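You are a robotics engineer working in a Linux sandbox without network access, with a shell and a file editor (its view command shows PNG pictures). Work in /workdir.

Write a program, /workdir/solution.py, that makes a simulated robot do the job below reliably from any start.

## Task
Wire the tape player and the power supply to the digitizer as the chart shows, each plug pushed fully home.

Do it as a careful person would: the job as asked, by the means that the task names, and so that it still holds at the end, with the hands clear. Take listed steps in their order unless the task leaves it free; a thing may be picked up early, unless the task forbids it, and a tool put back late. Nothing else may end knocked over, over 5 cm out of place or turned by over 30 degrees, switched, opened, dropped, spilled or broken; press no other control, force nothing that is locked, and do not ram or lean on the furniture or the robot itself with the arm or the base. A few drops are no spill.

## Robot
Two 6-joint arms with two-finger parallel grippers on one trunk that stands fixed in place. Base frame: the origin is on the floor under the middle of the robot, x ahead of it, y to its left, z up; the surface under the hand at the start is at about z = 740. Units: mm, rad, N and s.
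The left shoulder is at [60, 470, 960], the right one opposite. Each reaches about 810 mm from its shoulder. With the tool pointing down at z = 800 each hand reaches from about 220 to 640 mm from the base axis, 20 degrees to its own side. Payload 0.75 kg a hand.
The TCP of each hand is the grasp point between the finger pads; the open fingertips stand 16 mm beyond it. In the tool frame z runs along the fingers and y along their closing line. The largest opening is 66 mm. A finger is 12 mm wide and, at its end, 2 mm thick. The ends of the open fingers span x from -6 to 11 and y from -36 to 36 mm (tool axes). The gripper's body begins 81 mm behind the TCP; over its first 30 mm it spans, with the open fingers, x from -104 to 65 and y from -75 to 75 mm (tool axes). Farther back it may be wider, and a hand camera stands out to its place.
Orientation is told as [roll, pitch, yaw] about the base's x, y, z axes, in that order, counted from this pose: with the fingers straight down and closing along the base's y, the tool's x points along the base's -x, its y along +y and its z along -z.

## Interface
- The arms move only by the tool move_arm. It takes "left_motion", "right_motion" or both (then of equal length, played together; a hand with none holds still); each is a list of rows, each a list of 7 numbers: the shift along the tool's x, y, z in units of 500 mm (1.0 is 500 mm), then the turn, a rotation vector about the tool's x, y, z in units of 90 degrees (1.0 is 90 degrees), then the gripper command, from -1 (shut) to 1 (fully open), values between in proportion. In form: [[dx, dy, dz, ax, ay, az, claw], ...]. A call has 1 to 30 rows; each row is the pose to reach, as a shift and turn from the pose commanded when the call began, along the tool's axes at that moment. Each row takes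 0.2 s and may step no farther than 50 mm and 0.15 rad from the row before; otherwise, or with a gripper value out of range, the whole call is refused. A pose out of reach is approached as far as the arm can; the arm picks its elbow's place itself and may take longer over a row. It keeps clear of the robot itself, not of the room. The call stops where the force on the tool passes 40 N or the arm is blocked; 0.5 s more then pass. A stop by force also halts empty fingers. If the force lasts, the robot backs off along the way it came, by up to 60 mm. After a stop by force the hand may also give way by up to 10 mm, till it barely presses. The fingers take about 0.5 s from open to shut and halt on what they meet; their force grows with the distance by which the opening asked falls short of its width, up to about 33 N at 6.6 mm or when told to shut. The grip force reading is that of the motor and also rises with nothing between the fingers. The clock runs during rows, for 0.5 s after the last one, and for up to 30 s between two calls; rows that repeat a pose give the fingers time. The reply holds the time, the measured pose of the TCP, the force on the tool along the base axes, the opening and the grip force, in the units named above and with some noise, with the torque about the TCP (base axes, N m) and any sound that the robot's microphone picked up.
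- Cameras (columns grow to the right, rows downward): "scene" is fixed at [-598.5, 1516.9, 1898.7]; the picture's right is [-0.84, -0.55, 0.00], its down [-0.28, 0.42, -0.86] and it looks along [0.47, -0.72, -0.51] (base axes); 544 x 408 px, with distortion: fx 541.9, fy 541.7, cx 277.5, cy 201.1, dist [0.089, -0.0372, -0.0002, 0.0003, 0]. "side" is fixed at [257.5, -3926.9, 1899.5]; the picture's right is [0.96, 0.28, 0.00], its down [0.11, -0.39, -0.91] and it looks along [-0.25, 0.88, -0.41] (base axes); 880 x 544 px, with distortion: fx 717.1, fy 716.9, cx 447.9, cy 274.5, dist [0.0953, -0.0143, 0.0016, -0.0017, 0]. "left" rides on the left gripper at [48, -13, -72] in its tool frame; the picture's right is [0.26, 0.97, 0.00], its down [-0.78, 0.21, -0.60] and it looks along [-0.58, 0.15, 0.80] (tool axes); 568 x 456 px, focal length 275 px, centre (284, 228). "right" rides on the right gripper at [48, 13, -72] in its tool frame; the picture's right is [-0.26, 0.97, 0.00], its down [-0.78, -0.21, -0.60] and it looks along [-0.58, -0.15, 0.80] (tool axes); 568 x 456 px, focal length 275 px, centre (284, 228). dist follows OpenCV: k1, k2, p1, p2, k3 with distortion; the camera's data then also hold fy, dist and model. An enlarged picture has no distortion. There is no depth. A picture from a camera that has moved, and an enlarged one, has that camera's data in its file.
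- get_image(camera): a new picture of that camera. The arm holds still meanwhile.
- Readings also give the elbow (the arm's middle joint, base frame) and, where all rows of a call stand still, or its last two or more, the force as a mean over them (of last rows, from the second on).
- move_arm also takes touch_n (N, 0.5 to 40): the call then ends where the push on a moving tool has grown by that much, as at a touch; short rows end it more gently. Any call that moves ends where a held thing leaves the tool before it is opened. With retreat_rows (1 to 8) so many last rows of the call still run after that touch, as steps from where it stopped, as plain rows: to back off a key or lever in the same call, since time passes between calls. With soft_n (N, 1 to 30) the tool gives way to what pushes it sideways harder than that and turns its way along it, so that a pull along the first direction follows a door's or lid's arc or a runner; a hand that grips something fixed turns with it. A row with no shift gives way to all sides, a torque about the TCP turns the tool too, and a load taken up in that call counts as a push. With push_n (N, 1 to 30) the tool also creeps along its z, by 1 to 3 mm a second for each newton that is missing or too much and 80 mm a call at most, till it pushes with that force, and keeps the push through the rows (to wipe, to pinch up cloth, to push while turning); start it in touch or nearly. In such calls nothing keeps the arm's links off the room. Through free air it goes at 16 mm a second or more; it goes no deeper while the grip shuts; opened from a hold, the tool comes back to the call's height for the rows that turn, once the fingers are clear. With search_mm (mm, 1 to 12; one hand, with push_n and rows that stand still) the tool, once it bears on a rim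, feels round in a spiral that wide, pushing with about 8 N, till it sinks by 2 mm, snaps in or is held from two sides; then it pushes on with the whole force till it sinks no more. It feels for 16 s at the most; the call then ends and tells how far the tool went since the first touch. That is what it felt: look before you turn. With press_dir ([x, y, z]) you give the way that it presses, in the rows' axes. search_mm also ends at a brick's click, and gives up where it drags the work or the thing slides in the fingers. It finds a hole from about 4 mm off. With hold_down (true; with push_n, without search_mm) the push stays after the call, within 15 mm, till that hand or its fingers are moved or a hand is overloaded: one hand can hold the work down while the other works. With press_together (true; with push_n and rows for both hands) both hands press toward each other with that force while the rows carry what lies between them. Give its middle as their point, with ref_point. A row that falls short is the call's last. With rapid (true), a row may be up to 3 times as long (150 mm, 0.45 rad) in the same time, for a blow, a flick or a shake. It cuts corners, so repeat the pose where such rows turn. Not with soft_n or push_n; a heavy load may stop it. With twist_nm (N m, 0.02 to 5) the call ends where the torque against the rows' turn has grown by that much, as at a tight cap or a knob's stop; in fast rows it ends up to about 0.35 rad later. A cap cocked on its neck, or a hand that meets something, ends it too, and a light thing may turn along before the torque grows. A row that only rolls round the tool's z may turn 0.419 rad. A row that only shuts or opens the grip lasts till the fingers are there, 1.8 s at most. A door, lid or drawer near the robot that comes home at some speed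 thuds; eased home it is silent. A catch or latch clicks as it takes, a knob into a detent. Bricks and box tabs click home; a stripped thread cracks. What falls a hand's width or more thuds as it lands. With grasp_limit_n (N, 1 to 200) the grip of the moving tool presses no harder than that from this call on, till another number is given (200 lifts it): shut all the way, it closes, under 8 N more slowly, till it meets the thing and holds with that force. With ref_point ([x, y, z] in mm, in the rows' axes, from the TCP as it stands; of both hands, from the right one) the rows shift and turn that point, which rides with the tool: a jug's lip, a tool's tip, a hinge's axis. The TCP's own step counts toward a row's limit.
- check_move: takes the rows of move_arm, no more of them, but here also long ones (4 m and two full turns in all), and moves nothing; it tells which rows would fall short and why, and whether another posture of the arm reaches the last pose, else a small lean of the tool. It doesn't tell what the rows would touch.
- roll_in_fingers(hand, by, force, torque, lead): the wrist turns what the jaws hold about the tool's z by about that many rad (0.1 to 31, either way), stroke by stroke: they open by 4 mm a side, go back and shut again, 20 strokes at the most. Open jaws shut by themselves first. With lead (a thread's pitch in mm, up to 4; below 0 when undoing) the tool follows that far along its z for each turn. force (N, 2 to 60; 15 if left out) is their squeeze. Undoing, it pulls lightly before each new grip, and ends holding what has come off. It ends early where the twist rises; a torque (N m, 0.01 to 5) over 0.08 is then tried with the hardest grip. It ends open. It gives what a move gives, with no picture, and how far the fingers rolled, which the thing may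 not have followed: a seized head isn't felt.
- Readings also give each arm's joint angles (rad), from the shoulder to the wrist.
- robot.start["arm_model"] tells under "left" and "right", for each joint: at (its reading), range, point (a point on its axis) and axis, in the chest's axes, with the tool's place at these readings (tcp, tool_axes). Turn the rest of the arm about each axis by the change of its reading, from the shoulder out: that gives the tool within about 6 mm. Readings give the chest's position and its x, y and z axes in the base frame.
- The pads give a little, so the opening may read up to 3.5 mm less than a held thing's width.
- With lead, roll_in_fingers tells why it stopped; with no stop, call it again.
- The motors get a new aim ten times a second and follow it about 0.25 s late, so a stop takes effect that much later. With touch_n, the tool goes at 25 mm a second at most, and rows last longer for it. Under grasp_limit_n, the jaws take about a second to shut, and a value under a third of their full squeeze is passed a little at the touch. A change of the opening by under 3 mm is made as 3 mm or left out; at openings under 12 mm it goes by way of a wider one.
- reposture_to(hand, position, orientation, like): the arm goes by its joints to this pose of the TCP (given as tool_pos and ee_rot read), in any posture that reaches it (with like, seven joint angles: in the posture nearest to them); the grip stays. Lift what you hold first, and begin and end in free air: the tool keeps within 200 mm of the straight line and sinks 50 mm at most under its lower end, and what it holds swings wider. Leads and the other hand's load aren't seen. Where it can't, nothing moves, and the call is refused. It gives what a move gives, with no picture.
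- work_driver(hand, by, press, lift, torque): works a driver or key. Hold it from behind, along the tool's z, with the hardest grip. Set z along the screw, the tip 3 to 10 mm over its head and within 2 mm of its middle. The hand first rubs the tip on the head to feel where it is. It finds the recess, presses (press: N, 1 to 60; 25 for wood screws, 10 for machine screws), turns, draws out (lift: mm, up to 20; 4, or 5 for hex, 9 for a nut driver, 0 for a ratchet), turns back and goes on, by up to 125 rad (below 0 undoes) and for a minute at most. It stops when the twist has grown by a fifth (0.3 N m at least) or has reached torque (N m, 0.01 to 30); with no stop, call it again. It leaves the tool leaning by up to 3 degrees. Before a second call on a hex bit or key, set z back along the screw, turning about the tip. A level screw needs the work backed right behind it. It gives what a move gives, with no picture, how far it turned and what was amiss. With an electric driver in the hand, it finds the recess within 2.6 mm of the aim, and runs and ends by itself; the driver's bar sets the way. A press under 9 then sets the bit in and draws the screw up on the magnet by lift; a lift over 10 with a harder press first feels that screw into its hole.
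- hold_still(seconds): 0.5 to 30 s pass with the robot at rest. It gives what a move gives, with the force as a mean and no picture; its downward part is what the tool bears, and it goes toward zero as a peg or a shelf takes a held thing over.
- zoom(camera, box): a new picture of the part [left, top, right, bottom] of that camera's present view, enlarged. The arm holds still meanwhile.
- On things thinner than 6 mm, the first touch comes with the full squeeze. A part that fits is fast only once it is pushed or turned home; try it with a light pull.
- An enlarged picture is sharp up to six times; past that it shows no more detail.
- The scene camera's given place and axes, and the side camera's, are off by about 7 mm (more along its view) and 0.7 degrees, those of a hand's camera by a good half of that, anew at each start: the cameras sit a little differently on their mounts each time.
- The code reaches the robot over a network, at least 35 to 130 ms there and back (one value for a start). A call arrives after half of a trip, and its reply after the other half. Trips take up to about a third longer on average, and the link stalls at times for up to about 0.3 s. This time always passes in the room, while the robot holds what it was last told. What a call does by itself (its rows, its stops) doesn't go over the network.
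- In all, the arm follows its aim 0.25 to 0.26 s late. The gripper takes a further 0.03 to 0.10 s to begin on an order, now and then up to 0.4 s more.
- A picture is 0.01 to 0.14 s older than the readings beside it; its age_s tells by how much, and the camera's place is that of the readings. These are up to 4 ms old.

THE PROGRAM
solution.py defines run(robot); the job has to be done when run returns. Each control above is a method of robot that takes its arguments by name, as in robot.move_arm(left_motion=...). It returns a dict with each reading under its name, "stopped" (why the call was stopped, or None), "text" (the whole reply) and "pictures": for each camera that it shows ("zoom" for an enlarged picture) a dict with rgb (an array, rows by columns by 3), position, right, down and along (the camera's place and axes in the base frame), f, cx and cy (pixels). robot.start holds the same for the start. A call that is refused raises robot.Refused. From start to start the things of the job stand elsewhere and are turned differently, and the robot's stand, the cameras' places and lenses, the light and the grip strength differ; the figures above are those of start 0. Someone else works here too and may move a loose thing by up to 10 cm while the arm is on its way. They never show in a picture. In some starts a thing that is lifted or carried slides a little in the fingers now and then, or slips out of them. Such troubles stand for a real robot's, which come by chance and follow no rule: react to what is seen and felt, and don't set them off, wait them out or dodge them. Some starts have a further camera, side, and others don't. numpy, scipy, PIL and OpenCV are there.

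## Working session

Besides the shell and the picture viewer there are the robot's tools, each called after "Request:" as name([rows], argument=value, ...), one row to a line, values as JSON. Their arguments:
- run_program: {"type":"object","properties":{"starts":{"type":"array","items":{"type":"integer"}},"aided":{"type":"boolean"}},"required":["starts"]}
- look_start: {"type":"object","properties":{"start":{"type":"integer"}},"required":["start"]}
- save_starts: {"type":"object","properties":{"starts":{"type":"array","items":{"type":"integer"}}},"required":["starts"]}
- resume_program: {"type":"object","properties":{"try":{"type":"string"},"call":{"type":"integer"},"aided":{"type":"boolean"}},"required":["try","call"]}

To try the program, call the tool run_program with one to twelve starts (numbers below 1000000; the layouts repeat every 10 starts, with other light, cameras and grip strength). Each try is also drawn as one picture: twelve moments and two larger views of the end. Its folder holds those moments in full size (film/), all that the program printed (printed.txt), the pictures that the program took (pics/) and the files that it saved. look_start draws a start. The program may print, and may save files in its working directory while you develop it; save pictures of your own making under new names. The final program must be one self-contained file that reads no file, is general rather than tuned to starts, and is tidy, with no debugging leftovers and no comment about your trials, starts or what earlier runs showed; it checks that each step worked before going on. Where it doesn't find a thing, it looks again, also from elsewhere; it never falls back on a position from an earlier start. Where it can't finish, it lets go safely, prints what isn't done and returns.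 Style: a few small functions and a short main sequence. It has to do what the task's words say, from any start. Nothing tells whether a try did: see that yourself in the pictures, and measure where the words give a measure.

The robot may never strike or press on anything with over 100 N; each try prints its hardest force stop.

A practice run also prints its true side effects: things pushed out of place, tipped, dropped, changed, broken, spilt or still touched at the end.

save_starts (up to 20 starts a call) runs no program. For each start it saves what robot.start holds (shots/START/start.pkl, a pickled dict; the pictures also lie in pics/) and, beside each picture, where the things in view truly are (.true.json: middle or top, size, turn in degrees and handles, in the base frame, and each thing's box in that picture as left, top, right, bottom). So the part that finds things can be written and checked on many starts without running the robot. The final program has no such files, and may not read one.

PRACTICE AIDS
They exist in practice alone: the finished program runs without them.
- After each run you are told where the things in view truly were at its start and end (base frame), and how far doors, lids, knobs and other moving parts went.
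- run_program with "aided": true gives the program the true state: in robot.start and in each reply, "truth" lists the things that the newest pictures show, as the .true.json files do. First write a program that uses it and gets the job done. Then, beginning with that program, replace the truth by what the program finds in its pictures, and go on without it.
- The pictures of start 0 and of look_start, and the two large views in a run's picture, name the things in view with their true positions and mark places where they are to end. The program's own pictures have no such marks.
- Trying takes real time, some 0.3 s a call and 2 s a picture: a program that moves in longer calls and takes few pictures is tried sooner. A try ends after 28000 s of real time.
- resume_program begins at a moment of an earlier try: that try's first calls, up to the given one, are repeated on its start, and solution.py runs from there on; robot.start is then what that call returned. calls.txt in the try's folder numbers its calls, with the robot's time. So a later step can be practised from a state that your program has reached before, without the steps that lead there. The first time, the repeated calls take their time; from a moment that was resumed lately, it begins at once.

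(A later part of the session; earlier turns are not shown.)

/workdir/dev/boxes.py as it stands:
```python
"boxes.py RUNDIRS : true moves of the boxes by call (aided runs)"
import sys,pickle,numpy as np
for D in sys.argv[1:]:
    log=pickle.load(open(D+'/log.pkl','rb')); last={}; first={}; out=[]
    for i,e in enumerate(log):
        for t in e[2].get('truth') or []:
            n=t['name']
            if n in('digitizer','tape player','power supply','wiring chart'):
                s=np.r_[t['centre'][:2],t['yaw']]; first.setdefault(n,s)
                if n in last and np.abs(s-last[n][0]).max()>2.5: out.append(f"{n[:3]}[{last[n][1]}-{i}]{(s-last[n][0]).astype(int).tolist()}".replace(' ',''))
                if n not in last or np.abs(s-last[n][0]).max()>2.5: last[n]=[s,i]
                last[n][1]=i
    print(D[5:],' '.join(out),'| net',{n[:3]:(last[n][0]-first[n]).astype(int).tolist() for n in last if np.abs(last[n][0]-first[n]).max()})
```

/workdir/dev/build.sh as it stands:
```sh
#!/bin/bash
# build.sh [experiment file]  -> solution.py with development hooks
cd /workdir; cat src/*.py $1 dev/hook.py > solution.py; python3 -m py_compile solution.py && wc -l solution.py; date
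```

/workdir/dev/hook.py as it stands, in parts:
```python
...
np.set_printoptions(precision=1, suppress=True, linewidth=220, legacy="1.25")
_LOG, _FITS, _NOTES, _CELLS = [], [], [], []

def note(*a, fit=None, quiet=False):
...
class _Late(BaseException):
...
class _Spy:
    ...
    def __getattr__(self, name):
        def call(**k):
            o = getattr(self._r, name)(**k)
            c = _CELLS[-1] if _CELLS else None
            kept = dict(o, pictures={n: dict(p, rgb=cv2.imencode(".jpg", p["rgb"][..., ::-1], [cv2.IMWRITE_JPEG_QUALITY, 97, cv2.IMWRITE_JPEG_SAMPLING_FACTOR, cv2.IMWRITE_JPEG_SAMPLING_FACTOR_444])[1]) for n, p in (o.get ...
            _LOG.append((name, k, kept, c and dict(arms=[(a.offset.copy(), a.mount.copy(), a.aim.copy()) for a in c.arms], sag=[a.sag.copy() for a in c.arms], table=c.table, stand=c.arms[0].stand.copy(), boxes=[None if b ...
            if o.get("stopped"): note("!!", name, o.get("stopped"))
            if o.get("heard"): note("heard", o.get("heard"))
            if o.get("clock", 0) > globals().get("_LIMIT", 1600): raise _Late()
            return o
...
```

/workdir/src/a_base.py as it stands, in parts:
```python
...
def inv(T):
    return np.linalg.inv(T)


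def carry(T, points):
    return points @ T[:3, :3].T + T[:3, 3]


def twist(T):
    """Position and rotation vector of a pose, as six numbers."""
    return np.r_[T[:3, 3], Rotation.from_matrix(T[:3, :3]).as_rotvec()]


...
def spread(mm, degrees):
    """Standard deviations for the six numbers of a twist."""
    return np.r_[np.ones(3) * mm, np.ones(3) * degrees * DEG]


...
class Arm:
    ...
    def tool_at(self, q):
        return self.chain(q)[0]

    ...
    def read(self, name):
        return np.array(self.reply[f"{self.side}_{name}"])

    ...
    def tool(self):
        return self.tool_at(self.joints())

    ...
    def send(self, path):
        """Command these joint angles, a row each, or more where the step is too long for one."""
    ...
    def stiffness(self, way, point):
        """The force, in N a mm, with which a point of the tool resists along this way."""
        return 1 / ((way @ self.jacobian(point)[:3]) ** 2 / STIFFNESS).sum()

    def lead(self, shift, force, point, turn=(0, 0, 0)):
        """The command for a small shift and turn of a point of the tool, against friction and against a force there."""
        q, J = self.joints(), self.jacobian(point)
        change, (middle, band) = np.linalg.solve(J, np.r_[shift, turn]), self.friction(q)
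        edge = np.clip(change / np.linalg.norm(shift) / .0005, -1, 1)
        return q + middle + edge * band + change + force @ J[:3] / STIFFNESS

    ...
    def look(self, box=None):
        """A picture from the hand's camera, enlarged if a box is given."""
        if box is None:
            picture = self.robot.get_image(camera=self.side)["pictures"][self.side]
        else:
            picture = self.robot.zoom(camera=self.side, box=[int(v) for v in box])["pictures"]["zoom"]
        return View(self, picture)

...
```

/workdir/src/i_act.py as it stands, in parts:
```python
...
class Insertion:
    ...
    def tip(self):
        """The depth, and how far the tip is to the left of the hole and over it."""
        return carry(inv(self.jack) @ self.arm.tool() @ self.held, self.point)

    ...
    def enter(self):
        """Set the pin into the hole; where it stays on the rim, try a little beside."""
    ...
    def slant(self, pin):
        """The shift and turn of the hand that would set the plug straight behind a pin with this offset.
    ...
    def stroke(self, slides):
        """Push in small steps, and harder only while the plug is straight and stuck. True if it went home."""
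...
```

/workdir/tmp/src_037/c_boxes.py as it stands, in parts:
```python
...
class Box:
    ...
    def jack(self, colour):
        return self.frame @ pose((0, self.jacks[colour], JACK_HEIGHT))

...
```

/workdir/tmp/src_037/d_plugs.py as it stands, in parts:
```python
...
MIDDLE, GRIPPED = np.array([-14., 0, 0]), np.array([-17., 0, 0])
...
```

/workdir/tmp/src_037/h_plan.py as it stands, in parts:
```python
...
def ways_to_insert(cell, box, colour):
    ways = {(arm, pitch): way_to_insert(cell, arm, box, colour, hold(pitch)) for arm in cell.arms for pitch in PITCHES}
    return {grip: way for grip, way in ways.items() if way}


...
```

```bash
cd /workdir && python3 dev/nn.py runs/034_start28 | grep -E "JOB|AGAIN" | cut -c1-900; echo; for d in runs/037_*; do python3 dev/nn.py $d | grep -E "JOB (black|yellow).*digitizer" | grep -v STEADY | grep " p[0-9]" | sed "s/^/${d: -2} /" | cut -c1-420; done
```

```text
[116] JOB yellow [ 327 -321 746 ] right 24 digitizer |[118] pick 32.01 0.0 0.0| find roll0 -12.4 -3.5 2.9 7.9 SNAP p17d2:17.0 14.8<2>
[165] JOB black [510 -23 750] right 24 digitizer |[176] descended 1.51 [ 0.9 -2.1 -0. ]| find roll0 -11.1 -2.9 2.9 4.8 p17d2:11.4(-1,-2) h0.6 7.1(0,-2)<4> -1.8 -1.7 -3.9 2.4 3.9 5.4 p17d4:15.7(-2,-3) h0.6 8.0<7> 6.5 -0.2<-2> 0.2 -2.9 1.6 4.7 p17d4:15.2(-3,-3) 6.0(-1,-1)<9> -2.3(-1,-2) -2.1(-1,-1) -4.0 2.8 4.0 5.0 p17d4:14.2(-3,-2) 5.5<9> -1.1 -0.9 -3.2 2.5 3.9 5.7 p17d4:14.1(-2,-2) 5.4<8> -2.3 -2.1 -3.9 2.6 4.0 5.5 gap[dig b]5.2 |[272] AGAIN black digitizer right| gap[dig b]5.2 5.3 p17d2:12.7(-2,-2) 6.9<5> gap[dig b]4.2 |[289] AGAIN black digitizer right| gap[dig b]4.2 6.7 p17d2:14.3(-3,-2) 7.2(-1,-2)<7> gap[dig b]4.8 |[306] AGAIN black digitizer right| gap[dig b]4.8 5.0 p17d2:14.4(-4,-0) 5.4<9> gap[dig b]4.8 |[323] AGAIN black digitizer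 right| gap[dig b]4.9 5.0 p17d2:12.0(-2,-2) 5.2<6> gap[dig b]5.6 |[339] AGAIN black digitizer right| gap[dig b]5.5 h0.6 8.0(-1,-2) p17d2:14.0(-4,-3) h0.6
[448] JOB white [ 305 -153 746 ] right 24 digitizer |[451] pick 24.0 -20.0 0.0| |[459] descended 2.57 [2.7 0.1 1.3]| find roll0 -16.5 -3.3 3.3 7.2 p17d2:12.1 9.7<2> gap[dig w]4.9 |[484] AGAIN white digitizer right| gap[dig w]4.8 9.0 SNAP p17d2:15.9 13.4<2>
[517] JOB red [ 210 -216 746 ] right 24 digitizer |[522] pick 24.0 -20.0 0.0| |[531] descended 1.87 [ 0.3 -0.3 1.3]| find roll-10 -14.3 -3.3 3.7 7.8 SNAP p17d2:15.5 14.7
[574] JOB black [ 210 -371 746 ] right 16 digitizer |[577] pick 32.01 -20.0 0.0| |[585] descended 3.79 [ 2.7 -0.9 2.3]| find roll-10 -16.1 -4.6 1.2(-0,-2) 1.3 3.3 4.7 p17d2:10.2 4.0<6> gap[dig b]4.8 |[614] AGAIN black digitizer right| gap[dig b]4.8 5.2 p17d2:13.4(-3,0) 5.2<8> gap[dig b]4.9 |[634] AGAIN black digitizer right| gap[dig b]4.9 4.9 p17d2:12.5(-3,-1) 4.7<8> gap[dig b]5.3 |[649] AGAIN black digitizer right| gap[dig b]5.2 4.7 p17d2:12.6(-4,-0) 4.7<8> gap[dig b]5.3 |[667] AGAIN black digitizer right| gap[dig b]5.3 4.4 4.5 4.5 p17d2:11.3(-3,-1) 4.6<7> gap[dig b]5.5 |[686] AGAIN black digitizer right| gap[dig b]5.5 3.3 3.6 3.4 3.3 3.5 4.4<3> p17d2:13.8(-5,-2) 5.1<8> |[712] gap: box unclear 28 0.29| find(290,0.8,0.6,d=6,-4) gap[dig b]6.1 |[716] AGAIN black digitizer right| gap[dig b]6.2 3.4 3.7 3.7 4.3 4.4 4.5<2> p17d2:11.3(-4,-1) 3.9<8> gap[dig b]5.9 |[741] AGAIN black digitizer rig
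[1034] JOB black [ 425 -272 746 ] right 24 digitizer |[1036] TROUBLE the black plug does not lie as it did|
[1064] JOB black [ 297 -290 746 ] right 24 digitizer find roll-30 -12.8 -3.5 3.6 5.8 SNAP p17d2:14.4(-2,0) 9.5<5>
[1095] JOB yellow [ 291 -202 746 ] right 24 tape player find roll30 -11.4 -3.6(-2,-1) -4.0 3.5 4.6 7.4 p20:10.1 9.8 SNAP p23:14.4 13.7
[1139] JOB red [542 103 746 ] left 24 False |[1143] pick 24.0 -20.0 0.0| |[1149] descended 1.9 [-0.3 0.3 1.3]| |[1151] laying down [413.9 -69. 746. ] -28.06|
[1180] JOB red [436 -23 746 ] right 16 tape player find roll49 -16.8<2> -3.8 1.5 4.9 8.0 SNAP p20:13.7 13.8
[1250] JOB black [ 363 -252 746 ] right 42 power supply |[1252] pick 24.0 -10.0 0.0| find roll-10 -9.1 -2.5 4.0 6.1 SNAP p17d2:11.8 10.6
[1276] JOB white [503 84 746 ] right 42 tape player |[1279] pick 24.0 -10.0 0.0| |[1286] laying down [413.9 -69. 746. ] 116.14| |[1291] TROUBLE the white plug can't go into the tape player as it is held|
[1296] JOB white [517 -0 750] right 42 tape player |[1300] pick 24.0 0.0 -0.34| |[1309] descended 4.31 [1.1 1.7 2.9]| |[1312] laying down [413.9 -69. 746. ] 73.27| |[1317] TROUBLE the white plug can't go into the tape player as it is held|
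[1322] JOB white [469 -26 750] right 42 tape player |[1326] pick 24.0 0.0 -0.34| |[1335] laying down [ 452.8 -108.4 746. ] 74.7| |[1340] TROUBLE the white plug can't go into the tape player as it is held|
[1343] JOB white [ 485 -128 746 ] right 16 tape player |[1355] laying down [ 394.4 -128.1 746. ] -62.14| |[1360] TROUBLE the white plug can't go into the tape player as it is held|
[1363] JOB white [ 401 -130 746 ] right 16 tape player find roll30 -12.5 -5.0 -0.1(0,2) 2.7 7.6 p20:10.0 8.9 SNAP p23:14.5 13.2 gap[tap r]0.2 gap[tap w]0.2 gap[tap y]0.5 gap[dig y]0.2 gap[dig w]0.3 gap[dig r]-0.3 gap[dig b]-0.4 gap[pow b]-0.3

31 [99] JOB yellow [ 359 -174 745] right 24 digitizer find roll0 -14.6 -2.6 3.6 5.4 8.1 SNAP p17d1:15.4 14.5
32 [411] JOB black [ 242 -276 746] right 42 digitizer |[415] pick 32.01 -10.0 0.0| find roll0 -10.2 -2.9 4.4 5.7 p13d1:16.9 8.5<10>
32 [1463] JOB black [501 -76 748] right 24 digitizer h0.5 find roll0 -13.3 -3.5 -3.0 1.7 3.1 4.3 4.7 p15d1:16.3(-3,-2) 5.1<11> -4.5(1,-0) -4.1 -7.6 -7.6 |[1514] laying down [ 452.8 -187.2 746.4] -57.61| |[1519] TROUBLE the black plug did not go into the digitizer|
32 [1522] JOB black [ 452 -203 746] right 24 digitizer find roll0 -12.2 -3.1 3.1 4.4 5.1 p13d1:13.8 7.8<8> -0.1(-1,-2) -1.1 -3.4 2.9 4.7 6.3 p13d0:13.4 7.1(-1,-1)<6> -3.0(-0,-2) -2.3(-1,-2) -4.1 3.8 6.4 p15d1:18.1 h0.6 8.6<10>
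35 [176] JOB yellow [452 -96 749] right 16 digitizer |[180] pick 24.0 10.0 0.0| |[186] descended 1.66 [0.3 0.7 1.1]| find roll10 -11.5 -2.9(-2,-2) -3.3 1.5 3.9 7.6 SNAP p15d1:30.4 6.5(-2,-1)<29>
35 [398] JOB black [ 269 -123 749] right 24 digitizer |[403] pick 32.01 -20.0 0.0| |[411] descended 4.23 [ 1.9 -1.7 2.7]| find roll0 -12.8 -4.0 2.7 4.1 4.9 p15d1:18.3 h0.6 6.8<13> -2.6 -2.5 -3.1 2.4 4.1 4.9 p15d0:20.3 6.2<15> -3.0 -2.5(-0,-1) -4.1 1.9 3.8 5.1 p13d1:14.3 5.9<8> gap[dig b]5.3 |[483] AGAIN black digitizer right| gap[dig b]5.2 5.4 p13d1:15.8 5.9<10> -1.7(-1,-2) -1.9(-1,-2) -2.8 2.3 4.3 6.1 p13d0:17.0 h0.
36 [81] JOB yellow [ 409 -121 743] right 24 digitizer find roll0 -13.6 -1.5(1,3) -5.0(-0,-3) -3.0 3.3 5.2 7.6 SNAP p19d1:13.9 14.6
38 [91] JOB yellow [ 328 -322 746 ] right 24 digitizer |[95] pick 32.01 0.0 0.0| find roll0 -10.9 -3.4 4.0 7.8 SNAP p15d1:15.8 13.9<2>
38 [134] JOB black [511 -27 746 ] right 24 digitizer h0.6 find roll0 -12.6 -3.7 3.1 5.0 SNAP p15d1:13.6 11.5<3>
48 [91] JOB black [512 -27 746] right 24 digitizer find roll0 -11.9 -2.7 2.9 4.8 SNAP p13d1:10.5 10.7
48 [134] JOB yellow [ 328 -322 746] right 16 digitizer |[136] pick 32.01 0.0 0.0| |[142] descended 2.26 [-0.9 3.1 0.5]| find roll0 -8.7 -2.6 2.9 7.9 p13d1:17.7 10.0<10> -0.4 -0.3 -3.1 1.0 2.9 7.5 p15d0:31.5 8.8<27> 1.0 0.8 -4.3 2.7 7.0 8.2 p19d1:17.7 9.3<11> gap[dig y]4.7 |[218] AGAIN yellow digitizer right| gap[dig y]4.7 9.0 p21d1:17.3 9.6<8> -1.9 -1.7 -3.4 -2.6 3.1 3.4 7.7 p15d0:23.8 9.5<14> 9.0 -1.9 -1.8 -3.6 1.9 
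```

```bash
cd /workdir && ls runs/034_start28 runs/037_start33; cat runs/034_start28/printed.txt; ls runs | grep -v _start | head; python3 dev/boxes.py runs/034_start28 runs/034_start21 runs/037_start36 | cut -c1-1500
```

```text
runs/034_start28:
calls.txt
film
film.png
fits.pkl
log.pkl
notes.txt
pics
printed.txt
solution.py

runs/037_start33:
calls.txt
film
film.png
fits.pkl
log.pkl
notes.txt
pics
printed.txt
solution.py
All plugs are home.
034_start28 dig[194-195][3,-3,0] dig[207-208][2,-3,2] dig[220-221][3,-4,2] dig[236-237][3,-3,2] dig[251-252][3,-3,2] dig[282-283][2,-3,1] dig[299-300][4,-3,2] dig[316-317][4,-4,3] dig[332-333][3,-2,2] dig[348-349][2,-3,1] dig[375-376][6,-4,4] dig[400-401][4,-4,3] wir[400-401][8,-6,-1] dig[494-495][3,-3,-1] wir[549-550][2,-3,-1] dig[607-608][4,-1,1] wir[607-608][4,-3,0] dig[627-628][4,-4,3] wir[627-628][6,-5,-2] dig[642-643][3,-2,2] wir[642-643][5,-4,-1] dig[660-661][4,-3,2] wir[660-661][6,-6,1] dig[679-680][3,-1,2] wir[679-680][4,-3,1] dig[703-704][3,-2,1] wir[703-704][4,-3,0] dig[705-706][6,-2,3] wir[705-706][8,-5,1] wir[732-733][3,-3,0] dig[734-735][6,-2,3] wir[734-735][4,-3,0] dig[759-760][4,-1,2] wir[759-760][5,-3,0] wir[924-925][13,-28,9] | net {'dig': [79, -60, 42], 'wir': [72, -75, 7]}
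034_start21 dig[171-172][16,-7,4] dig[173-174][11,-7,0] dig[195-196][6,-3,1] dig[212-213][4,-1,0] dig[227-228][5,-1,0] dig[336-337][3,-1,1] dig[404-405][3,0,0] | net {'dig': [48, -20, 6]}
037_start36 dig[184-185][3,0,-1] dig[185-186][10,-3,2] dig[206-207][3,-1,1] dig[208-209][3,-1,0] dig[209-210][3,0,0] dig[211-212][6,1,-1] dig[236-237][3,0,0] dig[237-238][3,-1,-1] dig[238-239][4,0,0] dig[260-261][4,1,-1] dig[261-262][4,-1,0] dig[278-279][5,0,0] dig[304-305][3,1,-1] dig[307-308][5,-1,0] wir[361-362][3,0,0] dig[362-363][3,1,1] wir[379-380][3,1,-1] wir[382-383][3,0,0] dig[384-385][3,3,2] wir[384-385][3,0,-1] wir[413-414][3,0,-1] dig[443-444][4,1,2] wir[444-445][3,0,0] wir[467-468][3,0,-1] dig[470-471][3,2,2] wir[471-472][4,0,-1] dig[492-493][3,2,2] wir[492-493][3,0,-1] wir[522-523][3,0,0] dig[523-524][3,2,1] wir[527-528][4,0,-1] dig[528-529][3,3,2] wir[555-556][3,0,-1] dig[576-577][3,2,2] wir[580-581][3,0,-1] dig[613-614][3,3,2] wir[613-614][3,-1,0] dig[639-640][3,2,2] wir[639-640][3,0,-1] | net {'dig': [90, 16, 16], 'wir': [47, 0, -10]}
```

```bash
cd /workdir && grep -n "def draw_back" -A22 runs/032_start8/solution.py; for d in runs/03[0-3]_*; do grep -H -E "back|pop" $d/notes.txt | cut -c1-120 | head -8; done | head -50; cat dev/lag.py | head -30
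```

```text
1529:    def draw_back(self, distance):
1530-        """Pull at the plug, lifting a little, so that a light box that clings to it comes back this far."""
1531-        goal = self.tip()[0] - distance
1532-        for pull in range(3, 14, 2):
1533-            if self.tip()[0] < goal + 2:
1534-                break
1535-            self.push((goal - self.tip()[0], 0, 0), [(0, 0)] + [(-pull, -2)] * 3 + [(0, 0)] * 2)
1536-        note("back", distance, pull)
1537-
1538-    def go_home(self, leans):
1539-        """Push in strokes, harder while nothing gives, till the plug is heard to snap or seen to be home.
1540-
1541-        Leaning on the plug keeps a light box from sliding; if it slides all the same, it is drawn back.
1542-        """
1543-        push, heard = FIRST_PUSH, len(self.arm.heard)
1544-        for lean in leans:
1545-            shoved, forward = self.box.shoved, max(1, self.plug.pin - 3.5 - self.tip()[0])
1546-            self.push((forward, 0, 0), [(2, 0), (4, lean / 2), (7, lean), (4 + push / 2, lean), (push, lean),
1547-                                        (push, lean), (6, lean / 2), (4, 0), (4, 0)])
1548-            note("push", push, lean, self.tip()[0], self.tip()[1:])
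1549-            seen = self.look(inside=True)
1550-            if "snap" in self.arm.heard[heard:] or seen and self.tip()[0] > self.plug.pin - 1:
1551-                return True
runs/030_start8/notes.txt:[29] heard pop
runs/030_start8/notes.txt:[60] back 9.74 7
runs/031_start8/notes.txt:[28] back 8.49 9
runs/031_start8/notes.txt:[45] heard pop
runs/031_start8/notes.txt:[61] back 10.63 5
runs/031_start8/notes.txt:[71] back 11.71 5
runs/031_start8/notes.txt:[81] back 12.15 5
runs/031_start8/notes.txt:[93] back 16.23 5
runs/031_start8/notes.txt:Traceback (most recent call last):
runs/032_start8/notes.txt:[23] back 3.94 9
runs/032_start8/notes.txt:[26] heard pop
runs/032_start8/notes.txt:[52] back 3.43 9
runs/032_start8/notes.txt:[55] heard pop
runs/032_start8/notes.txt:[81] back 3.76 11
runs/032_start8/notes.txt:[84] heard pop
runs/032_start8/notes.txt:[250] back 9.93 9
runs/033_start9/notes.txt:[512] drag held back 0.9
"lag.py RUNDIR side from to: per move, joint change and command lead (mrad), model band, tool shift"
exec(open('/workdir/dev/off.py').read())
D=sys.argv[1]; k=int(sys.argv[2]); a,b=int(sys.argv[3]),int(sys.argv[4]); log=pickle.load(open(D+'/log.pkl','rb')); last=None
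f=lambda v:' '.join('%5.1f'%x for x in v)
for i in range(a,b):
    if log[i][0]!='move_arm' or ('left','right')[k]+'_motion' not in log[i][1]: continue
    cell,_=at(D,i,log); arm=cell.arms[k]; aim=log[i+1][3]['arms'][k][2]; arm.sag=log[i][3]['sag'][k]; q=arm.joint_readings(); m,w=arm.friction(arm.joints())
    if last is not None: print(i,len(list(log[i][1].values())[0]),'dq',f((q-last[0])[:5]*1e3),'| lead',f((aim-q)[:5]*1e3),'| mid',f(m[1:3]*1e3),'band',f(w[1:3]*1e3),'| d',f(carry(arm.tool(),PAD)-last[1]))
    last=q,carry(arm.tool(),PAD)
print(arm.joints(),arm.tool()[:3,3])
```

```bash
cd /workdir && python3 - <<'E'
s=open('dev/hook.py').read()
s=s.replace('''        def call(**k):
            o = getattr''','''        def call(**k):
            if _OVER: raise _Late()
            o = getattr''').replace('''_LIMIT", 1600): raise _Late()''','''_LIMIT", 1600): _OVER.append(1)''').replace("_LOG, _FITS, _NOTES, _CELLS = [], [], [], []","_LOG, _FITS, _NOTES, _CELLS, _OVER = [], [], [], [], []")
open('dev/hook.py','w').write(s)
E
cat tmp/e20.py
cat > tmp/e21.py <<'E'

_LIMIT = 600
MOST_SHOVE = 3.
_due = colours_due
def colours_due(cell):
    want = "black" if int(cell.robot.start["left_tool_pos"][0] * 10) % 2 else "yellow"
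    if cell.tried_grips[2:] or cell.tried_pulls[1:]: return {c: ways_to_insert(cell, cell.digitizer, c) for c in ("black", "yellow")}
    return {want: ways_to_insert(cell, cell.digitizer, want)}

def preload(self, most):
    push, side, seen = 4., np.zeros(2), self.tip()
    for _ in range(12):
        depth, (aside, turn) = self.tip()[0], self.slant(seen[1:])
        self.arm.send([self.lead((.8, *aside), (push, 0, 0), turn)])
        if self.tip()[0] > self.plug.pin - 4.5: break
        if self.tip()[0] < depth + .4: push += 1.5
        if push > most: break
    return push

def blow(self, A, P, rows=1):
    arm = self.arm
    aside, turn = self.slant(self.tip()[1:])
    path = [self.lead((A, *aside), (P, 0, 0), turn)] * rows + [self.lead((5, *aside), (4, 0, 0), turn)] * 3
    units = np.r_[[500] * 3, [np.pi / 2] * 3]
    start, aims = inv(arm.tool_at(arm.aim)), np.array(path) - arm.offset
    rows = [[*twist(start @ arm.tool_at(q)) / units, -1] for q in aims]
    arm.call(arm.robot.move_arm, aims[-1], rapid=True, **{f"{arm.side}_motion": np.array(rows).tolist()})

def draw_out(self):
    for pull in (5, 9, 13, 17):
        self.push((-self.tip()[0] / 2 - 3, 0, 0), [0, -pull, -pull, -pull, 0, 0])
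        if self.look() and not self.inside:
            return True
    return False

def push_home(cell, ins):
    arm = ins.arm
    note("STATIC", ins.plug.colour, arm.side, ins.stroke(True), "k", arm.stiffness(ins.jack[:3, 0], carry(ins.held, GRIPPED)))
    tactics = [(7, 20, 8), (7, 35, 8), (0, 20, 4), (0, 35, 4), (7, 60, 8), (0, 55, 4)]
    order = np.random.default_rng(int(cell.robot.start["left_tool_pos"][1] * 10)).permutation(6)
    for k in list(order) * 2:
        j = ins.jack
        if not (draw_out(ins) and ins.enter()):
            note("no reentry"); break
        back = (inv(j) @ ins.jack)[0, 3]
        pre, A, P = tactics[k]
        if pre: preload(ins, pre); ins.look()
        j, d0, heard, t0 = ins.jack, ins.tip(), len(arm.heard), arm.tool()
        a0 = np.degrees((inv(ins.jack) @ arm.tool() @ ins.held)[1:3, 0])
        try: blow(ins, A, P)
        except Trouble as t: note("stopped", t); break
        moved_by = (arm.tool() - t0)[:3, 3] @ j[:3, :3]
        seen = ins.look()
        note("TAP", tactics[k], "snap" in arm.heard[heard:], "pop" in arm.heard[heard:], "back", back, "from", d0, a0, "hand", moved_by, "seen", seen, ins.tip(), "box", (twist(inv(j) @ ins.jack) / spread(1, 1))[[0, 1, 5]])
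        if not seen: break
    _OVER.append(1)
    return True
E
dev/build.sh tmp/e21.py
```

```text
_LIMIT = 620
def way_to_steady(*a): return None
1971 solution.py
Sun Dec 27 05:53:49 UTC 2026
```

Request:
run_program(starts=[8,18,28,38,48,58,32,39,34,30,33,31], aided=true)

```text
start 8: the program ran to its end; ended at 328 s after 237 calls; force stops 0; side effects: vt yellow lead b is still touched; picture: runs/039_start8/film.png
truly, at the start (base frame, mm): yellow lead middle [447.0, -150.0, 743.0]; yellow plug middle [570.0, 25.0, 746.0], turned -35.0 degrees; yellow plug middle [323.0, -325.0, 746.0], turned 144.0 degrees; white lead middle [449.0, 35.0, 744.0]; white plug middle [588.0, 235.0, 746.0], turned -36.0 degrees; white plug middle [300.0, -156.0, 746.0], turned 136.0 degrees; red lead middle [409.0, -26.0, 743.0]; red plug middle [588.0, 179.0, 746.0], turned 157.0 degrees; red plug middle [205.0, -219.0, 746.0], turned -40.0 degrees; black lead middle [384.0, -175.0, 743.0]; black plug middle [508.0, -29.0, 746.0], turned 137.0 degrees; black plug middle [260.0, -321.0, 746.0], turned 129.0 degrees; digitizer middle [492.0, -325.0, 777.0], turned -141.0 degrees; power supply middle [349.0, -464.0, 777.0], turned -134.0 degrees; wiring chart middle [573.0, -569.0, 882.0], turned -134.0 degrees
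truly, at the end (base frame, mm): yellow lead middle [451.0, -98.0, 757.0]; yellow plug middle [570.0, 27.0, 747.0], turned -45.0 degrees; yellow plug middle [505.0, -223.0, 786.0], turned -137.0 degrees; white lead middle [449.0, 36.0, 744.0]; white plug middle [588.0, 235.0, 746.0], turned -36.0 degrees; white plug middle [300.0, -157.0, 746.0], turned 139.0 degrees; red lead middle [409.0, -26.0, 743.0]; red plug middle [588.0, 179.0, 746.0], turned 157.0 degrees; red plug middle [205.0, -219.0, 746.0], turned -40.0 degrees; black lead middle [383.0, -174.0, 744.0]; black plug middle [505.0, -25.0, 747.0], turned -41.0 degrees; black plug middle [257.0, -319.0, 747.0], turned 139.0 degrees; digitizer middle [498.0, -338.0, 778.0], turned -142.0 degrees; tape player middle [771.0, -120.0, 785.0], turned -139.0 degrees; power supply middle [348.0, -465.0, 777.0], turned -135.0 degrees; wiring chart middle [573.0, -569.0, 882.0], turned -134.0 degrees
cut short

start 18: the program ran to its end; ended at 428 s after 375 calls; force stops 0; side effects: vt yellow lead b is still touched; picture: runs/039_start18/film.png
truly, at the start (base frame, mm): yellow lead middle [447.0, -150.0, 743.0]; yellow plug middle [570.0, 25.0, 746.0], turned -35.0 degrees; yellow plug middle [323.0, -325.0, 746.0], turned 144.0 degrees; white lead middle [449.0, 35.0, 744.0]; white plug middle [588.0, 235.0, 746.0], turned -36.0 degrees; white plug middle [300.0, -156.0, 746.0], turned 136.0 degrees; red lead middle [409.0, -26.0, 743.0]; red plug middle [588.0, 179.0, 746.0], turned 157.0 degrees; red plug middle [205.0, -219.0, 746.0], turned -40.0 degrees; black lead middle [384.0, -175.0, 743.0]; black plug middle [508.0, -29.0, 746.0], turned 137.0 degrees; black plug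 middle [260.0, -321.0, 746.0], turned 129.0 degrees; digitizer middle [492.0, -325.0, 777.0], turned -141.0 degrees; power supply middle [349.0, -464.0, 777.0], turned -134.0 degrees; wiring chart middle [573.0, -569.0, 882.0], turned -134.0 degrees
truly, at the end (base frame, mm): yellow lead middle [498.0, -131.0, 762.0]; yellow plug middle [570.0, 27.0, 747.0], turned -48.0 degrees; yellow plug middle [577.0, -283.0, 794.0], turned -144.0 degrees; white lead middle [449.0, 36.0, 744.0]; white plug middle [588.0, 235.0, 747.0], turned -36.0 degrees; white plug middle [300.0, -157.0, 746.0], turned 139.0 degrees; red lead middle [409.0, -26.0, 743.0]; red plug middle [588.0, 179.0, 747.0], turned 154.0 degrees; red plug middle [205.0, -219.0, 747.0], turned -35.0 degrees; black lead middle [379.0, -170.0, 743.0]; black plug middle [505.0, -25.0, 747.0], turned -42.0 degrees; black plug middle [258.0, -319.0, 747.0], turned 141.0 degrees; digitizer middle [530.0, -387.0, 781.0], turned -164.0 degrees; tape player middle [771.0, -120.0, 785.0], turned -139.0 degrees; power supply middle [347.0, -469.0, 777.0], turned -139.0 degrees; wiring chart middle [578.0, -590.0, 882.0], turned -139.0 degrees
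cut short

start 28: the program ran to its end; ended at 485 s after 387 calls; force stops 0; side effects: vt yellow lead b is still touched; picture: runs/039_start28/film.png
truly, at the start (base frame, mm): yellow lead middle [447.0, -150.0, 743.0]; yellow plug middle [570.0, 25.0, 746.0], turned -35.0 degrees; yellow plug middle [323.0, -325.0, 746.0], turned 144.0 degrees; white lead middle [449.0, 35.0, 744.0]; white plug middle [588.0, 235.0, 746.0], turned -36.0 degrees; white plug middle [300.0, -156.0, 746.0], turned 136.0 degrees; red lead middle [409.0, -26.0, 743.0]; red plug middle [588.0, 179.0, 746.0], turned 157.0 degrees; red plug middle [205.0, -219.0, 746.0], turned -40.0 degrees; black lead middle [384.0, -175.0, 743.0]; black plug middle [508.0, -29.0, 746.0], turned 137.0 degrees; black plug middle [260.0, -321.0, 746.0], turned 129.0 degrees; digitizer middle [492.0, -325.0, 777.0], turned -141.0 degrees; power supply middle [349.0, -464.0, 777.0], turned -134.0 degrees
truly, at the end (base frame, mm): yellow lead middle [483.0, -125.0, 757.0]; yellow plug middle [570.0, 26.0, 747.0], turned -47.0 degrees; yellow plug middle [559.0, -268.0, 785.0], turned 31.0 degrees; white lead middle [449.0, 36.0, 744.0]; white plug middle [588.0, 235.0, 746.0], turned -36.0 degrees; white plug middle [300.0, -157.0, 746.0], turned 139.0 degrees; red lead middle [409.0, -26.0, 743.0]; red plug middle [588.0, 179.0, 746.0], turned 157.0 degrees; red plug middle [205.0, -219.0, 746.0], turned -39.0 degrees; black lead middle [383.0, -174.0, 744.0]; black plug middle [505.0, -26.0, 747.0], turned -40.0 degrees; black plug middle [258.0, -319.0, 747.0], turned 139.0 degrees; digitizer middle [522.0, -376.0, 777.0], turned -158.0 degrees; tape player middle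 [771.0, -120.0, 785.0], turned -139.0 degrees; power supply middle [347.0, -467.0, 777.0], turned -137.0 degrees; wiring chart middle [575.0, -577.0, 882.0], turned -136.0 degrees
cut short

start 38: the program ran to its end; ended at 374 s after 327 calls; force stops 0; side effects: vt yellow lead b is still touched; picture: runs/039_start38/film.png
truly, at the start (base frame, mm): yellow lead middle [447.0, -150.0, 743.0]; yellow plug middle [570.0, 25.0, 746.0], turned -35.0 degrees; yellow plug middle [323.0, -325.0, 746.0], turned 144.0 degrees; white lead middle [449.0, 35.0, 744.0]; white plug middle [588.0, 235.0, 746.0], turned -36.0 degrees; white plug middle [300.0, -156.0, 746.0], turned 136.0 degrees; red lead middle [409.0, -26.0, 743.0]; red plug middle [588.0, 179.0, 746.0], turned 157.0 degrees; red plug middle [205.0, -219.0, 746.0], turned -40.0 degrees; black lead middle [384.0, -175.0, 743.0]; black plug middle [508.0, -29.0, 746.0], turned 137.0 degrees; black plug middle [260.0, -321.0, 746.0], turned 129.0 degrees; digitizer middle [492.0, -325.0, 777.0], turned -141.0 degrees; power supply middle [349.0, -464.0, 777.0], turned -134.0 degrees; wiring chart middle [573.0, -569.0, 882.0], turned -134.0 degrees
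truly, at the end (base frame, mm): yellow lead middle [481.0, -123.0, 764.0]; yellow plug middle [570.0, 29.0, 747.0], turned -50.0 degrees; yellow plug middle [553.0, -272.0, 794.0], turned -134.0 degrees; white lead middle [449.0, 36.0, 744.0]; white plug middle [588.0, 235.0, 747.0], turned -36.0 degrees; white plug middle [300.0, -157.0, 746.0], turned 139.0 degrees; red lead middle [409.0, -26.0, 743.0]; red plug middle [588.0, 179.0, 747.0], turned 155.0 degrees; red plug middle [205.0, -219.0, 747.0], turned -36.0 degrees; black lead middle [381.0, -172.0, 745.0]; black plug middle [502.0, -23.0, 747.0], turned -40.0 degrees; black plug middle [255.0, -317.0, 747.0], turned 139.0 degrees; digitizer middle [519.0, -381.0, 781.0], turned -157.0 degrees; tape player middle [771.0, -120.0, 785.0], turned -139.0 degrees; power supply middle [347.0, -470.0, 777.0], turned -140.0 degrees; wiring chart middle [575.0, -578.0, 882.0], turned -136.0 degrees
cut short

start 48: the program ran to its end; ended at 263 s after 187 calls; force stops 0; side effects: vt black lead a is still touched; picture: runs/039_start48/film.png
truly, at the start (base frame, mm): yellow lead middle [447.0, -150.0, 743.0]; yellow plug middle [570.0, 25.0, 746.0], turned -35.0 degrees; yellow plug middle [323.0, -325.0, 746.0], turned 144.0 degrees; white lead middle [449.0, 35.0, 744.0]; white plug middle [588.0, 236.0, 746.0], turned -36.0 degrees; white plug middle [300.0, -156.0, 746.0], turned 136.0 degrees; red lead middle [409.0, -26.0, 743.0]; red plug middle [588.0, 180.0, 746.0], turned 157.0 degrees; red plug middle [206.0, -219.0, 746.0], turned -40.0 degrees; black lead middle [384.0, -175.0, 743.0]; black plug middle [508.0, -29.0, 746.0], turned 137.0 degrees; black plug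 middle [260.0, -321.0, 746.0], turned 129.0 degrees; digitizer middle [492.0, -324.0, 777.0], turned -141.0 degrees; power supply middle [349.0, -464.0, 777.0], turned -134.0 degrees
truly, at the end (base frame, mm): yellow lead middle [447.0, -150.0, 743.0]; yellow plug middle [570.0, 25.0, 746.0], turned -35.0 degrees; yellow plug middle [323.0, -325.0, 746.0], turned 144.0 degrees; white lead middle [449.0, 35.0, 744.0]; white plug middle [588.0, 236.0, 746.0], turned -36.0 degrees; white plug middle [300.0, -156.0, 746.0], turned 136.0 degrees; red lead middle [408.0, -26.0, 743.0]; red plug middle [588.0, 180.0, 747.0], turned 140.0 degrees; red plug middle [205.0, -218.0, 747.0], turned 131.0 degrees; black lead middle [277.0, -251.0, 759.0]; black plug middle [390.0, -321.0, 788.0], turned 62.0 degrees; black plug middle [234.0, -362.0, 747.0], turned -154.0 degrees; digitizer middle [519.0, -346.0, 777.0], turned -129.0 degrees; power supply middle [349.0, -464.0, 777.0], turned -134.0 degrees; wiring chart middle [573.0, -569.0, 882.0], turned -134.0 degrees; tape player middle [771.0, -120.0, 785.0], turned -139.0 degrees
cut short

start 58: the program ran to its end; ended at 315 s after 239 calls; force stops 0; side effects: vt black lead a is still touched; picture: runs/039_start58/film.png
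truly, at the start (base frame, mm): yellow lead middle [447.0, -150.0, 743.0]; yellow plug middle [570.0, 25.0, 746.0], turned -35.0 degrees; yellow plug middle [323.0, -325.0, 746.0], turned 144.0 degrees; white lead middle [449.0, 35.0, 744.0]; white plug middle [588.0, 236.0, 746.0], turned -36.0 degrees; white plug middle [300.0, -156.0, 746.0], turned 136.0 degrees; red lead middle [409.0, -26.0, 743.0]; red plug middle [588.0, 180.0, 746.0], turned 157.0 degrees; red plug middle [206.0, -219.0, 746.0], turned -40.0 degrees; black lead middle [384.0, -175.0, 743.0]; black plug middle [508.0, -29.0, 746.0], turned 137.0 degrees; black plug middle [260.0, -321.0, 746.0], turned 129.0 degrees; digitizer middle [492.0, -324.0, 777.0], turned -141.0 degrees; power supply middle [349.0, -464.0, 777.0], turned -134.0 degrees
truly, at the end (base frame, mm): yellow lead middle [447.0, -150.0, 743.0]; yellow plug middle [570.0, 25.0, 746.0], turned -35.0 degrees; yellow plug middle [323.0, -325.0, 746.0], turned 144.0 degrees; white lead middle [449.0, 35.0, 744.0]; white plug middle [588.0, 236.0, 746.0], turned -36.0 degrees; white plug middle [300.0, -156.0, 746.0], turned 136.0 degrees; red lead middle [408.0, -26.0, 743.0]; red plug middle [588.0, 180.0, 747.0], turned 145.0 degrees; red plug middle [205.0, -219.0, 747.0], turned 133.0 degrees; black lead middle [282.0, -270.0, 758.0]; black plug middle [395.0, -354.0, 786.0], turned 70.0 degrees; black plug middle [227.0, -365.0, 747.0], turned -159.0 degrees; power supply middle [349.0, -464.0, 777.0], turned -134.0 degrees; digitizer middle [526.0, -357.0, 777.0], turned -123.0 degrees; wiring chart middle [573.0, -569.0, 882.0], turned -134.0 degrees; tape player middle [771.0, -120.0, 785.0], turned -139.0 degrees
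cut short

start 32: the program ran to its end; ended at 518 s after 399 calls; force stops 0; side effects: vt yellow lead b is still touched; picture: runs/039_start32/film.png
truly, at the start (base frame, mm): yellow lead middle [388.0, -55.0, 743.0]; yellow plug middle [534.0, 101.0, 746.0], turned -49.0 degrees; yellow plug middle [245.0, -215.0, 746.0], turned 137.0 degrees; white lead middle [418.0, 74.0, 743.0]; white plug middle [621.0, 209.0, 747.0], turned -63.0 degrees; white plug middle [215.0, -60.0, 746.0], turned 124.0 degrees; red lead middle [486.0, 96.0, 743.0]; red plug middle [667.0, 316.0, 746.0], turned -36.0 degrees; red plug middle [306.0, -123.0, 746.0], turned -33.0 degrees; black lead middle [370.0, -141.0, 743.0]; black plug middle [534.0, -58.0, 746.0], turned -79.0 degrees; black plug middle [241.0, -280.0, 746.0], turned 143.0 degrees; digitizer middle [477.0, -202.0, 777.0], turned -130.0 degrees; power supply middle [351.0, -370.0, 777.0], turned -132.0 degrees
truly, at the end (base frame, mm): yellow lead middle [432.0, 2.0, 755.0]; yellow plug middle [542.0, 110.0, 747.0], turned -80.0 degrees; yellow plug middle [516.0, -131.0, 784.0], turned -149.0 degrees; white lead middle [415.0, 79.0, 743.0]; white plug middle [621.0, 209.0, 747.0], turned -59.0 degrees; white plug middle [214.0, -61.0, 747.0], turned 128.0 degrees; red lead middle [486.0, 96.0, 743.0]; red plug middle [667.0, 315.0, 747.0], turned -34.0 degrees; red plug middle [304.0, -122.0, 747.0], turned -27.0 degrees; black lead middle [370.0, -141.0, 743.0]; black plug middle [534.0, -58.0, 746.0], turned -79.0 degrees; black plug middle [241.0, -280.0, 746.0], turned 143.0 degrees; digitizer middle [505.0, -245.0, 777.0], turned -146.0 degrees; tape player middle [760.0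, -11.0, 785.0], turned -130.0 degrees; power supply middle [351.0, -370.0, 777.0], turned -132.0 degrees; wiring chart middle [544.0, -487.0, 882.0], turned -135.0 degrees
cut short

start 39: the program ran to its end; ended at 224 s after 166 calls; force stops 0; side effects: vt black lead a is still touched; picture: runs/039_start39/film.png
truly, at the start (base frame, mm): yellow lead middle [418.0, 174.0, 743.0]; yellow plug middle [445.0, 386.0, 746.0], turned -5.0 degrees; yellow plug middle [389.0, -37.0, 746.0], turned 172.0 degrees; white lead middle [408.0, 19.0, 744.0]; white plug middle [361.0, 249.0, 746.0], turned 33.0 degrees; white plug middle [384.0, -222.0, 746.0], turned 175.0 degrees; red lead middle [320.0, 38.0, 743.0]; red plug middle [346.0, 321.0, 746.0], turned -1.0 degrees; red plug middle [293.0, -245.0, 746.0], turned -1.0 degrees; black lead middle [424.0, -126.0, 743.0]; black plug middle [459.0, 63.0, 746.0], turned 166.0 degrees; black plug middle [388.0, -314.0, 746.0], turned 162.0 degrees; tape player middle [632.0, 264.0, 785.0], turned -91.0 degrees; digitizer middle [595.0, -70.0, 777.0], turned -90.0 degrees; power supply middle [544.0, -271.0, 777.0], turned -89.0 degrees
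truly, at the end (base frame, mm): yellow lead middle [418.0, 174.0, 743.0]; yellow plug middle [445.0, 386.0, 746.0], turned -5.0 degrees; yellow plug middle [389.0, -37.0, 747.0], turned 172.0 degrees; white lead middle [391.0, 13.0, 745.0]; white plug middle [353.0, 245.0, 747.0], turned 23.0 degrees; white plug middle [356.0, -226.0, 747.0], turned 170.0 degrees; red lead middle [320.0, 38.0, 743.0]; red plug middle [346.0, 321.0, 747.0], turned -4.0 degrees; red plug middle [293.0, -245.0, 747.0], turned 125.0 degrees; black lead middle [397.0, -211.0, 752.0]; black plug middle [519.0, -161.0, 774.0], turned 81.0 degrees; black plug middle [385.0, -376.0, 747.0], turned -167.0 degrees; power supply middle [544.0, -271.0, 777.0], turned -89.0 degrees; digitizer middle [614.0, -70.0, 777.0], turned -82.0 degrees; wiring chart middle [826.0, -193.0, 882.0], turned -100.0 degrees; tape player middle [632.0, 264.0, 785.0], turned -91.0 degrees
cut short

start 34: the program ran to its end; ended at 311 s after 241 calls; force stops 0; side effects: vt yellow lead b is still touched; picture: runs/039_start34/film.png
truly, at the start (base frame, mm): yellow lead middle [523.0, 97.0, 743.0]; yellow plug middle [660.0, 259.0, 746.0], turned -37.0 degrees; yellow plug middle [356.0, -36.0, 746.0], turned 122.0 degrees; white lead middle [384.0, 144.0, 743.0]; white plug middle [549.0, 323.0, 746.0], turned -42.0 degrees; white plug middle [218.0, -35.0, 746.0], turned 137.0 degrees; red lead middle [469.0, 89.0, 743.0]; red plug middle [633.0, 320.0, 746.0], turned -31.0 degrees; red plug middle [292.0, -133.0, 746.0], turned -34.0 degrees; black lead middle [412.0, -81.0, 743.0]; black plug middle [577.0, 16.0, 746.0], turned 117.0 degrees; black plug middle [245.0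, -176.0, 746.0], turned 103.0 degrees; digitizer middle [459.0, -216.0, 777.0], turned -131.0 degrees; power supply middle [286.0, -384.0, 777.0], turned -149.0 degrees
truly, at the end (base frame, mm): yellow lead middle [475.0, 65.0, 755.0]; yellow plug middle [604.0, 222.0, 747.0], turned -57.0 degrees; yellow plug middle [473.0, -117.0, 785.0], turned -137.0 degrees; white lead middle [384.0, 144.0, 743.0]; white plug middle [549.0, 323.0, 746.0], turned -42.0 degrees; white plug middle [218.0, -35.0, 746.0], turned 137.0 degrees; red lead middle [467.0, 91.0, 743.0]; red plug middle [633.0, 320.0, 747.0], turned -14.0 degrees; red plug middle [293.0, -134.0, 747.0], turned -32.0 degrees; black lead middle [412.0, -81.0, 743.0]; black plug middle [577.0, 16.0, 746.0], turned 116.0 degrees; black plug middle [245.0, -176.0, 746.0], turned 106.0 degrees; digitizer middle [473.0, -228.0, 777.0], turned -138.0 degrees; tape player middle [753.0, -41.0, 785.0], turned -134.0 degrees; power supply middle [286.0, -384.0, 777.0], turned -149.0 degrees; wiring chart middle [508.0, -461.0, 882.0], turned -141.0 degrees
cut short

start 30: the program ran to its end; ended at 274 s after 202 calls; force stops 1, the hardest at 40 N; side effects: vt black lead a is still touched; vt black lead a does not stay where it was left; picture: runs/039_start30/film.png
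truly, at the start (base frame, mm): yellow lead middle [413.0, 141.0, 743.0]; yellow plug middle [440.0, 353.0, 746.0], turned -7.0 degrees; yellow plug middle [384.0, -71.0, 746.0], turned 172.0 degrees; white lead middle [366.0, 146.0, 743.0]; white plug middle [393.0, 388.0, 746.0], turned -7.0 degrees; white plug middle [328.0, -94.0, 747.0], turned 173.0 degrees; red lead middle [339.0, 120.0, 743.0]; red plug middle [309.0, 402.0, 746.0], turned 11.0 degrees; red plug middle [369.0, -163.0, 746.0], turned 12.0 degrees; black lead middle [435.0, -137.0, 743.0]; black plug middle [423.0, 55.0, 746.0], turned -179.0 degrees; black plug middle [447.0, -328.0, 746.0], turned 174.0 degrees; digitizer middle [559.0, -67.0, 777.0], turned -88.0 degrees; power supply middle [576.0, -305.0, 777.0], turned -106.0 degrees; tape player middle [619.0, 282.0, 785.0], turned -83.0 degrees
truly, at the end (base frame, mm): yellow lead middle [413.0, 141.0, 743.0]; yellow plug middle [440.0, 353.0, 746.0], turned -7.0 degrees; yellow plug middle [384.0, -71.0, 746.0], turned 172.0 degrees; white lead middle [366.0, 146.0, 743.0]; white plug middle [393.0, 388.0, 746.0], turned -7.0 degrees; white plug middle [328.0, -94.0, 747.0], turned 173.0 degrees; red lead middle [339.0, 120.0, 743.0]; red plug middle [309.0, 402.0, 746.0], turned 11.0 degrees; red plug middle [369.0, -163.0, 747.0], turned 12.0 degrees; black lead middle [389.0, -234.0, 755.0]; black plug middle [500.0, -154.0, 785.0], turned -27.0 degrees; black plug middle [456.0, -361.0, 747.0], turned -115.0 degrees; digitizer middle [580.0, -66.0, 777.0], turned -83.0 degrees; power supply middle [576.0, -305.0, 777.0], turned -106.0 degrees; wiring chart middle [776.0, -153.0, 882.0], turned -89.0 degrees; tape player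 middle [619.0, 282.0, 785.0], turned -83.0 degrees
cut short

start 33: the program ran to its end; ended at 290 s after 185 calls; force stops 0; side effects: vt black lead a is still touched; vt black lead a does not stay where it was left; picture: runs/039_start33/film.png
truly, at the start (base frame, mm): yellow lead middle [551.0, 146.0, 746.0]; yellow plug middle [716.0, 274.0, 746.0], turned -48.0 degrees; yellow plug middle [353.0, 88.0, 748.0], turned 105.0 degrees; white lead middle [413.0, 109.0, 743.0]; white plug middle [624.0, 232.0, 747.0], turned -71.0 degrees; white plug middle [205.0, -19.0, 746.0], turned 123.0 degrees; red lead middle [469.0, 135.0, 744.0]; red plug middle [688.0, 313.0, 746.0], turned 131.0 degrees; red plug middle [274.0, -64.0, 746.0], turned -31.0 degrees; black lead middle [361.0, 22.0, 744.0]; black plug middle [452.0, 189.0, 746.0], turned 143.0 degrees; black plug middle [281.0, -151.0, 746.0], turned -27.0 degrees; power supply middle [326.0, -291.0, 777.0], turned -143.0 degrees; digitizer middle [496.0, -163.0, 777.0], turned -130.0 degrees
truly, at the end (base frame, mm): yellow lead middle [537.0, 140.0, 744.0]; yellow plug middle [718.0, 255.0, 747.0], turned 122.0 degrees; yellow plug middle [358.0, 23.0, 747.0], turned -58.0 degrees; white lead middle [413.0, 109.0, 743.0]; white plug middle [624.0, 232.0, 747.0], turned -70.0 degrees; white plug middle [205.0, -19.0, 747.0], turned 123.0 degrees; red lead middle [477.0, 123.0, 743.0]; red plug middle [687.0, 314.0, 747.0], turned -41.0 degrees; red plug middle [271.0, -71.0, 747.0], turned 128.0 degrees; black lead middle [343.0, -74.0, 758.0]; black plug middle [388.0, -185.0, 790.0], turned 147.0 degrees; black plug middle [281.0, -143.0, 747.0], turned 172.0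 degrees; digitizer middle [504.0, -172.0, 779.0], turned -125.0 degrees; power supply middle [326.0, -291.0, 777.0], turned -143.0 degrees; wiring chart middle [531.0, -434.0, 882.0], turned -140.0 degrees
cut short

start 31: the program ran to its end; ended at 251 s after 170 calls; force stops 0; side effects: vt black lead a is still touched; picture: runs/039_start31/film.png
truly, at the start (base frame, mm): yellow lead middle [436.0, 22.0, 743.0]; yellow plug middle [456.0, 222.0, 746.0], turned 14.0 degrees; yellow plug middle [362.0, -175.0, 746.0], turned 163.0 degrees; white lead middle [403.0, 86.0, 743.0]; white plug middle [366.0, 324.0, 746.0], turned -174.0 degrees; white plug middle [436.0, -151.0, 746.0], turned -3.0 degrees; red lead middle [322.0, -81.0, 743.0]; red plug middle [381.0, 197.0, 747.0], turned -152.0 degrees; red plug middle [264.0, -359.0, 746.0], turned -8.0 degrees; black lead middle [352.0, -91.0, 743.0]; black plug middle [434.0, 68.0, 747.0], turned -57.0 degrees; black plug middle [331.0, -278.0, 746.0], turned 174.0 degrees; tape player middle [614.0, 219.0, 785.0], turned -91.0 degrees; digitizer middle [563.0, -119.0, 777.0], turned -94.0 degrees; power supply middle [514.0, -343.0, 777.0], turned -118.0 degrees
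truly, at the end (base frame, mm): yellow lead middle [436.0, 22.0, 743.0]; yellow plug middle [458.0, 223.0, 747.0], turned -171.0 degrees; yellow plug middle [362.0, -175.0, 747.0], turned 148.0 degrees; white lead middle [403.0, 86.0, 744.0]; white plug middle [365.0, 324.0, 747.0], turned -176.0 degrees; white plug middle [436.0, -151.0, 747.0], turned -3.0 degrees; red lead middle [322.0, -81.0, 743.0]; red plug middle [382.0, 197.0, 747.0], turned 173.0 degrees; red plug middle [264.0, -359.0, 747.0], turned -8.0 degrees; black lead middle [335.0, -196.0, 754.0]; black plug middle [485.0, -204.0, 780.0], turned -76.0 degrees; black plug middle [318.0, -307.0, 747.0], turned -134.0 degrees; digitizer middle [579.0, -122.0, 777.0], turned -88.0 degrees; power supply middle [514.0, -343.0, 777.0], turned -118.0 degrees; wiring chart middle [793.0, -204.0, 882.0], turned -89.0 degrees; tape player middle [614.0, 219.0, 785.0], turned -91.0 degrees
cut short
```

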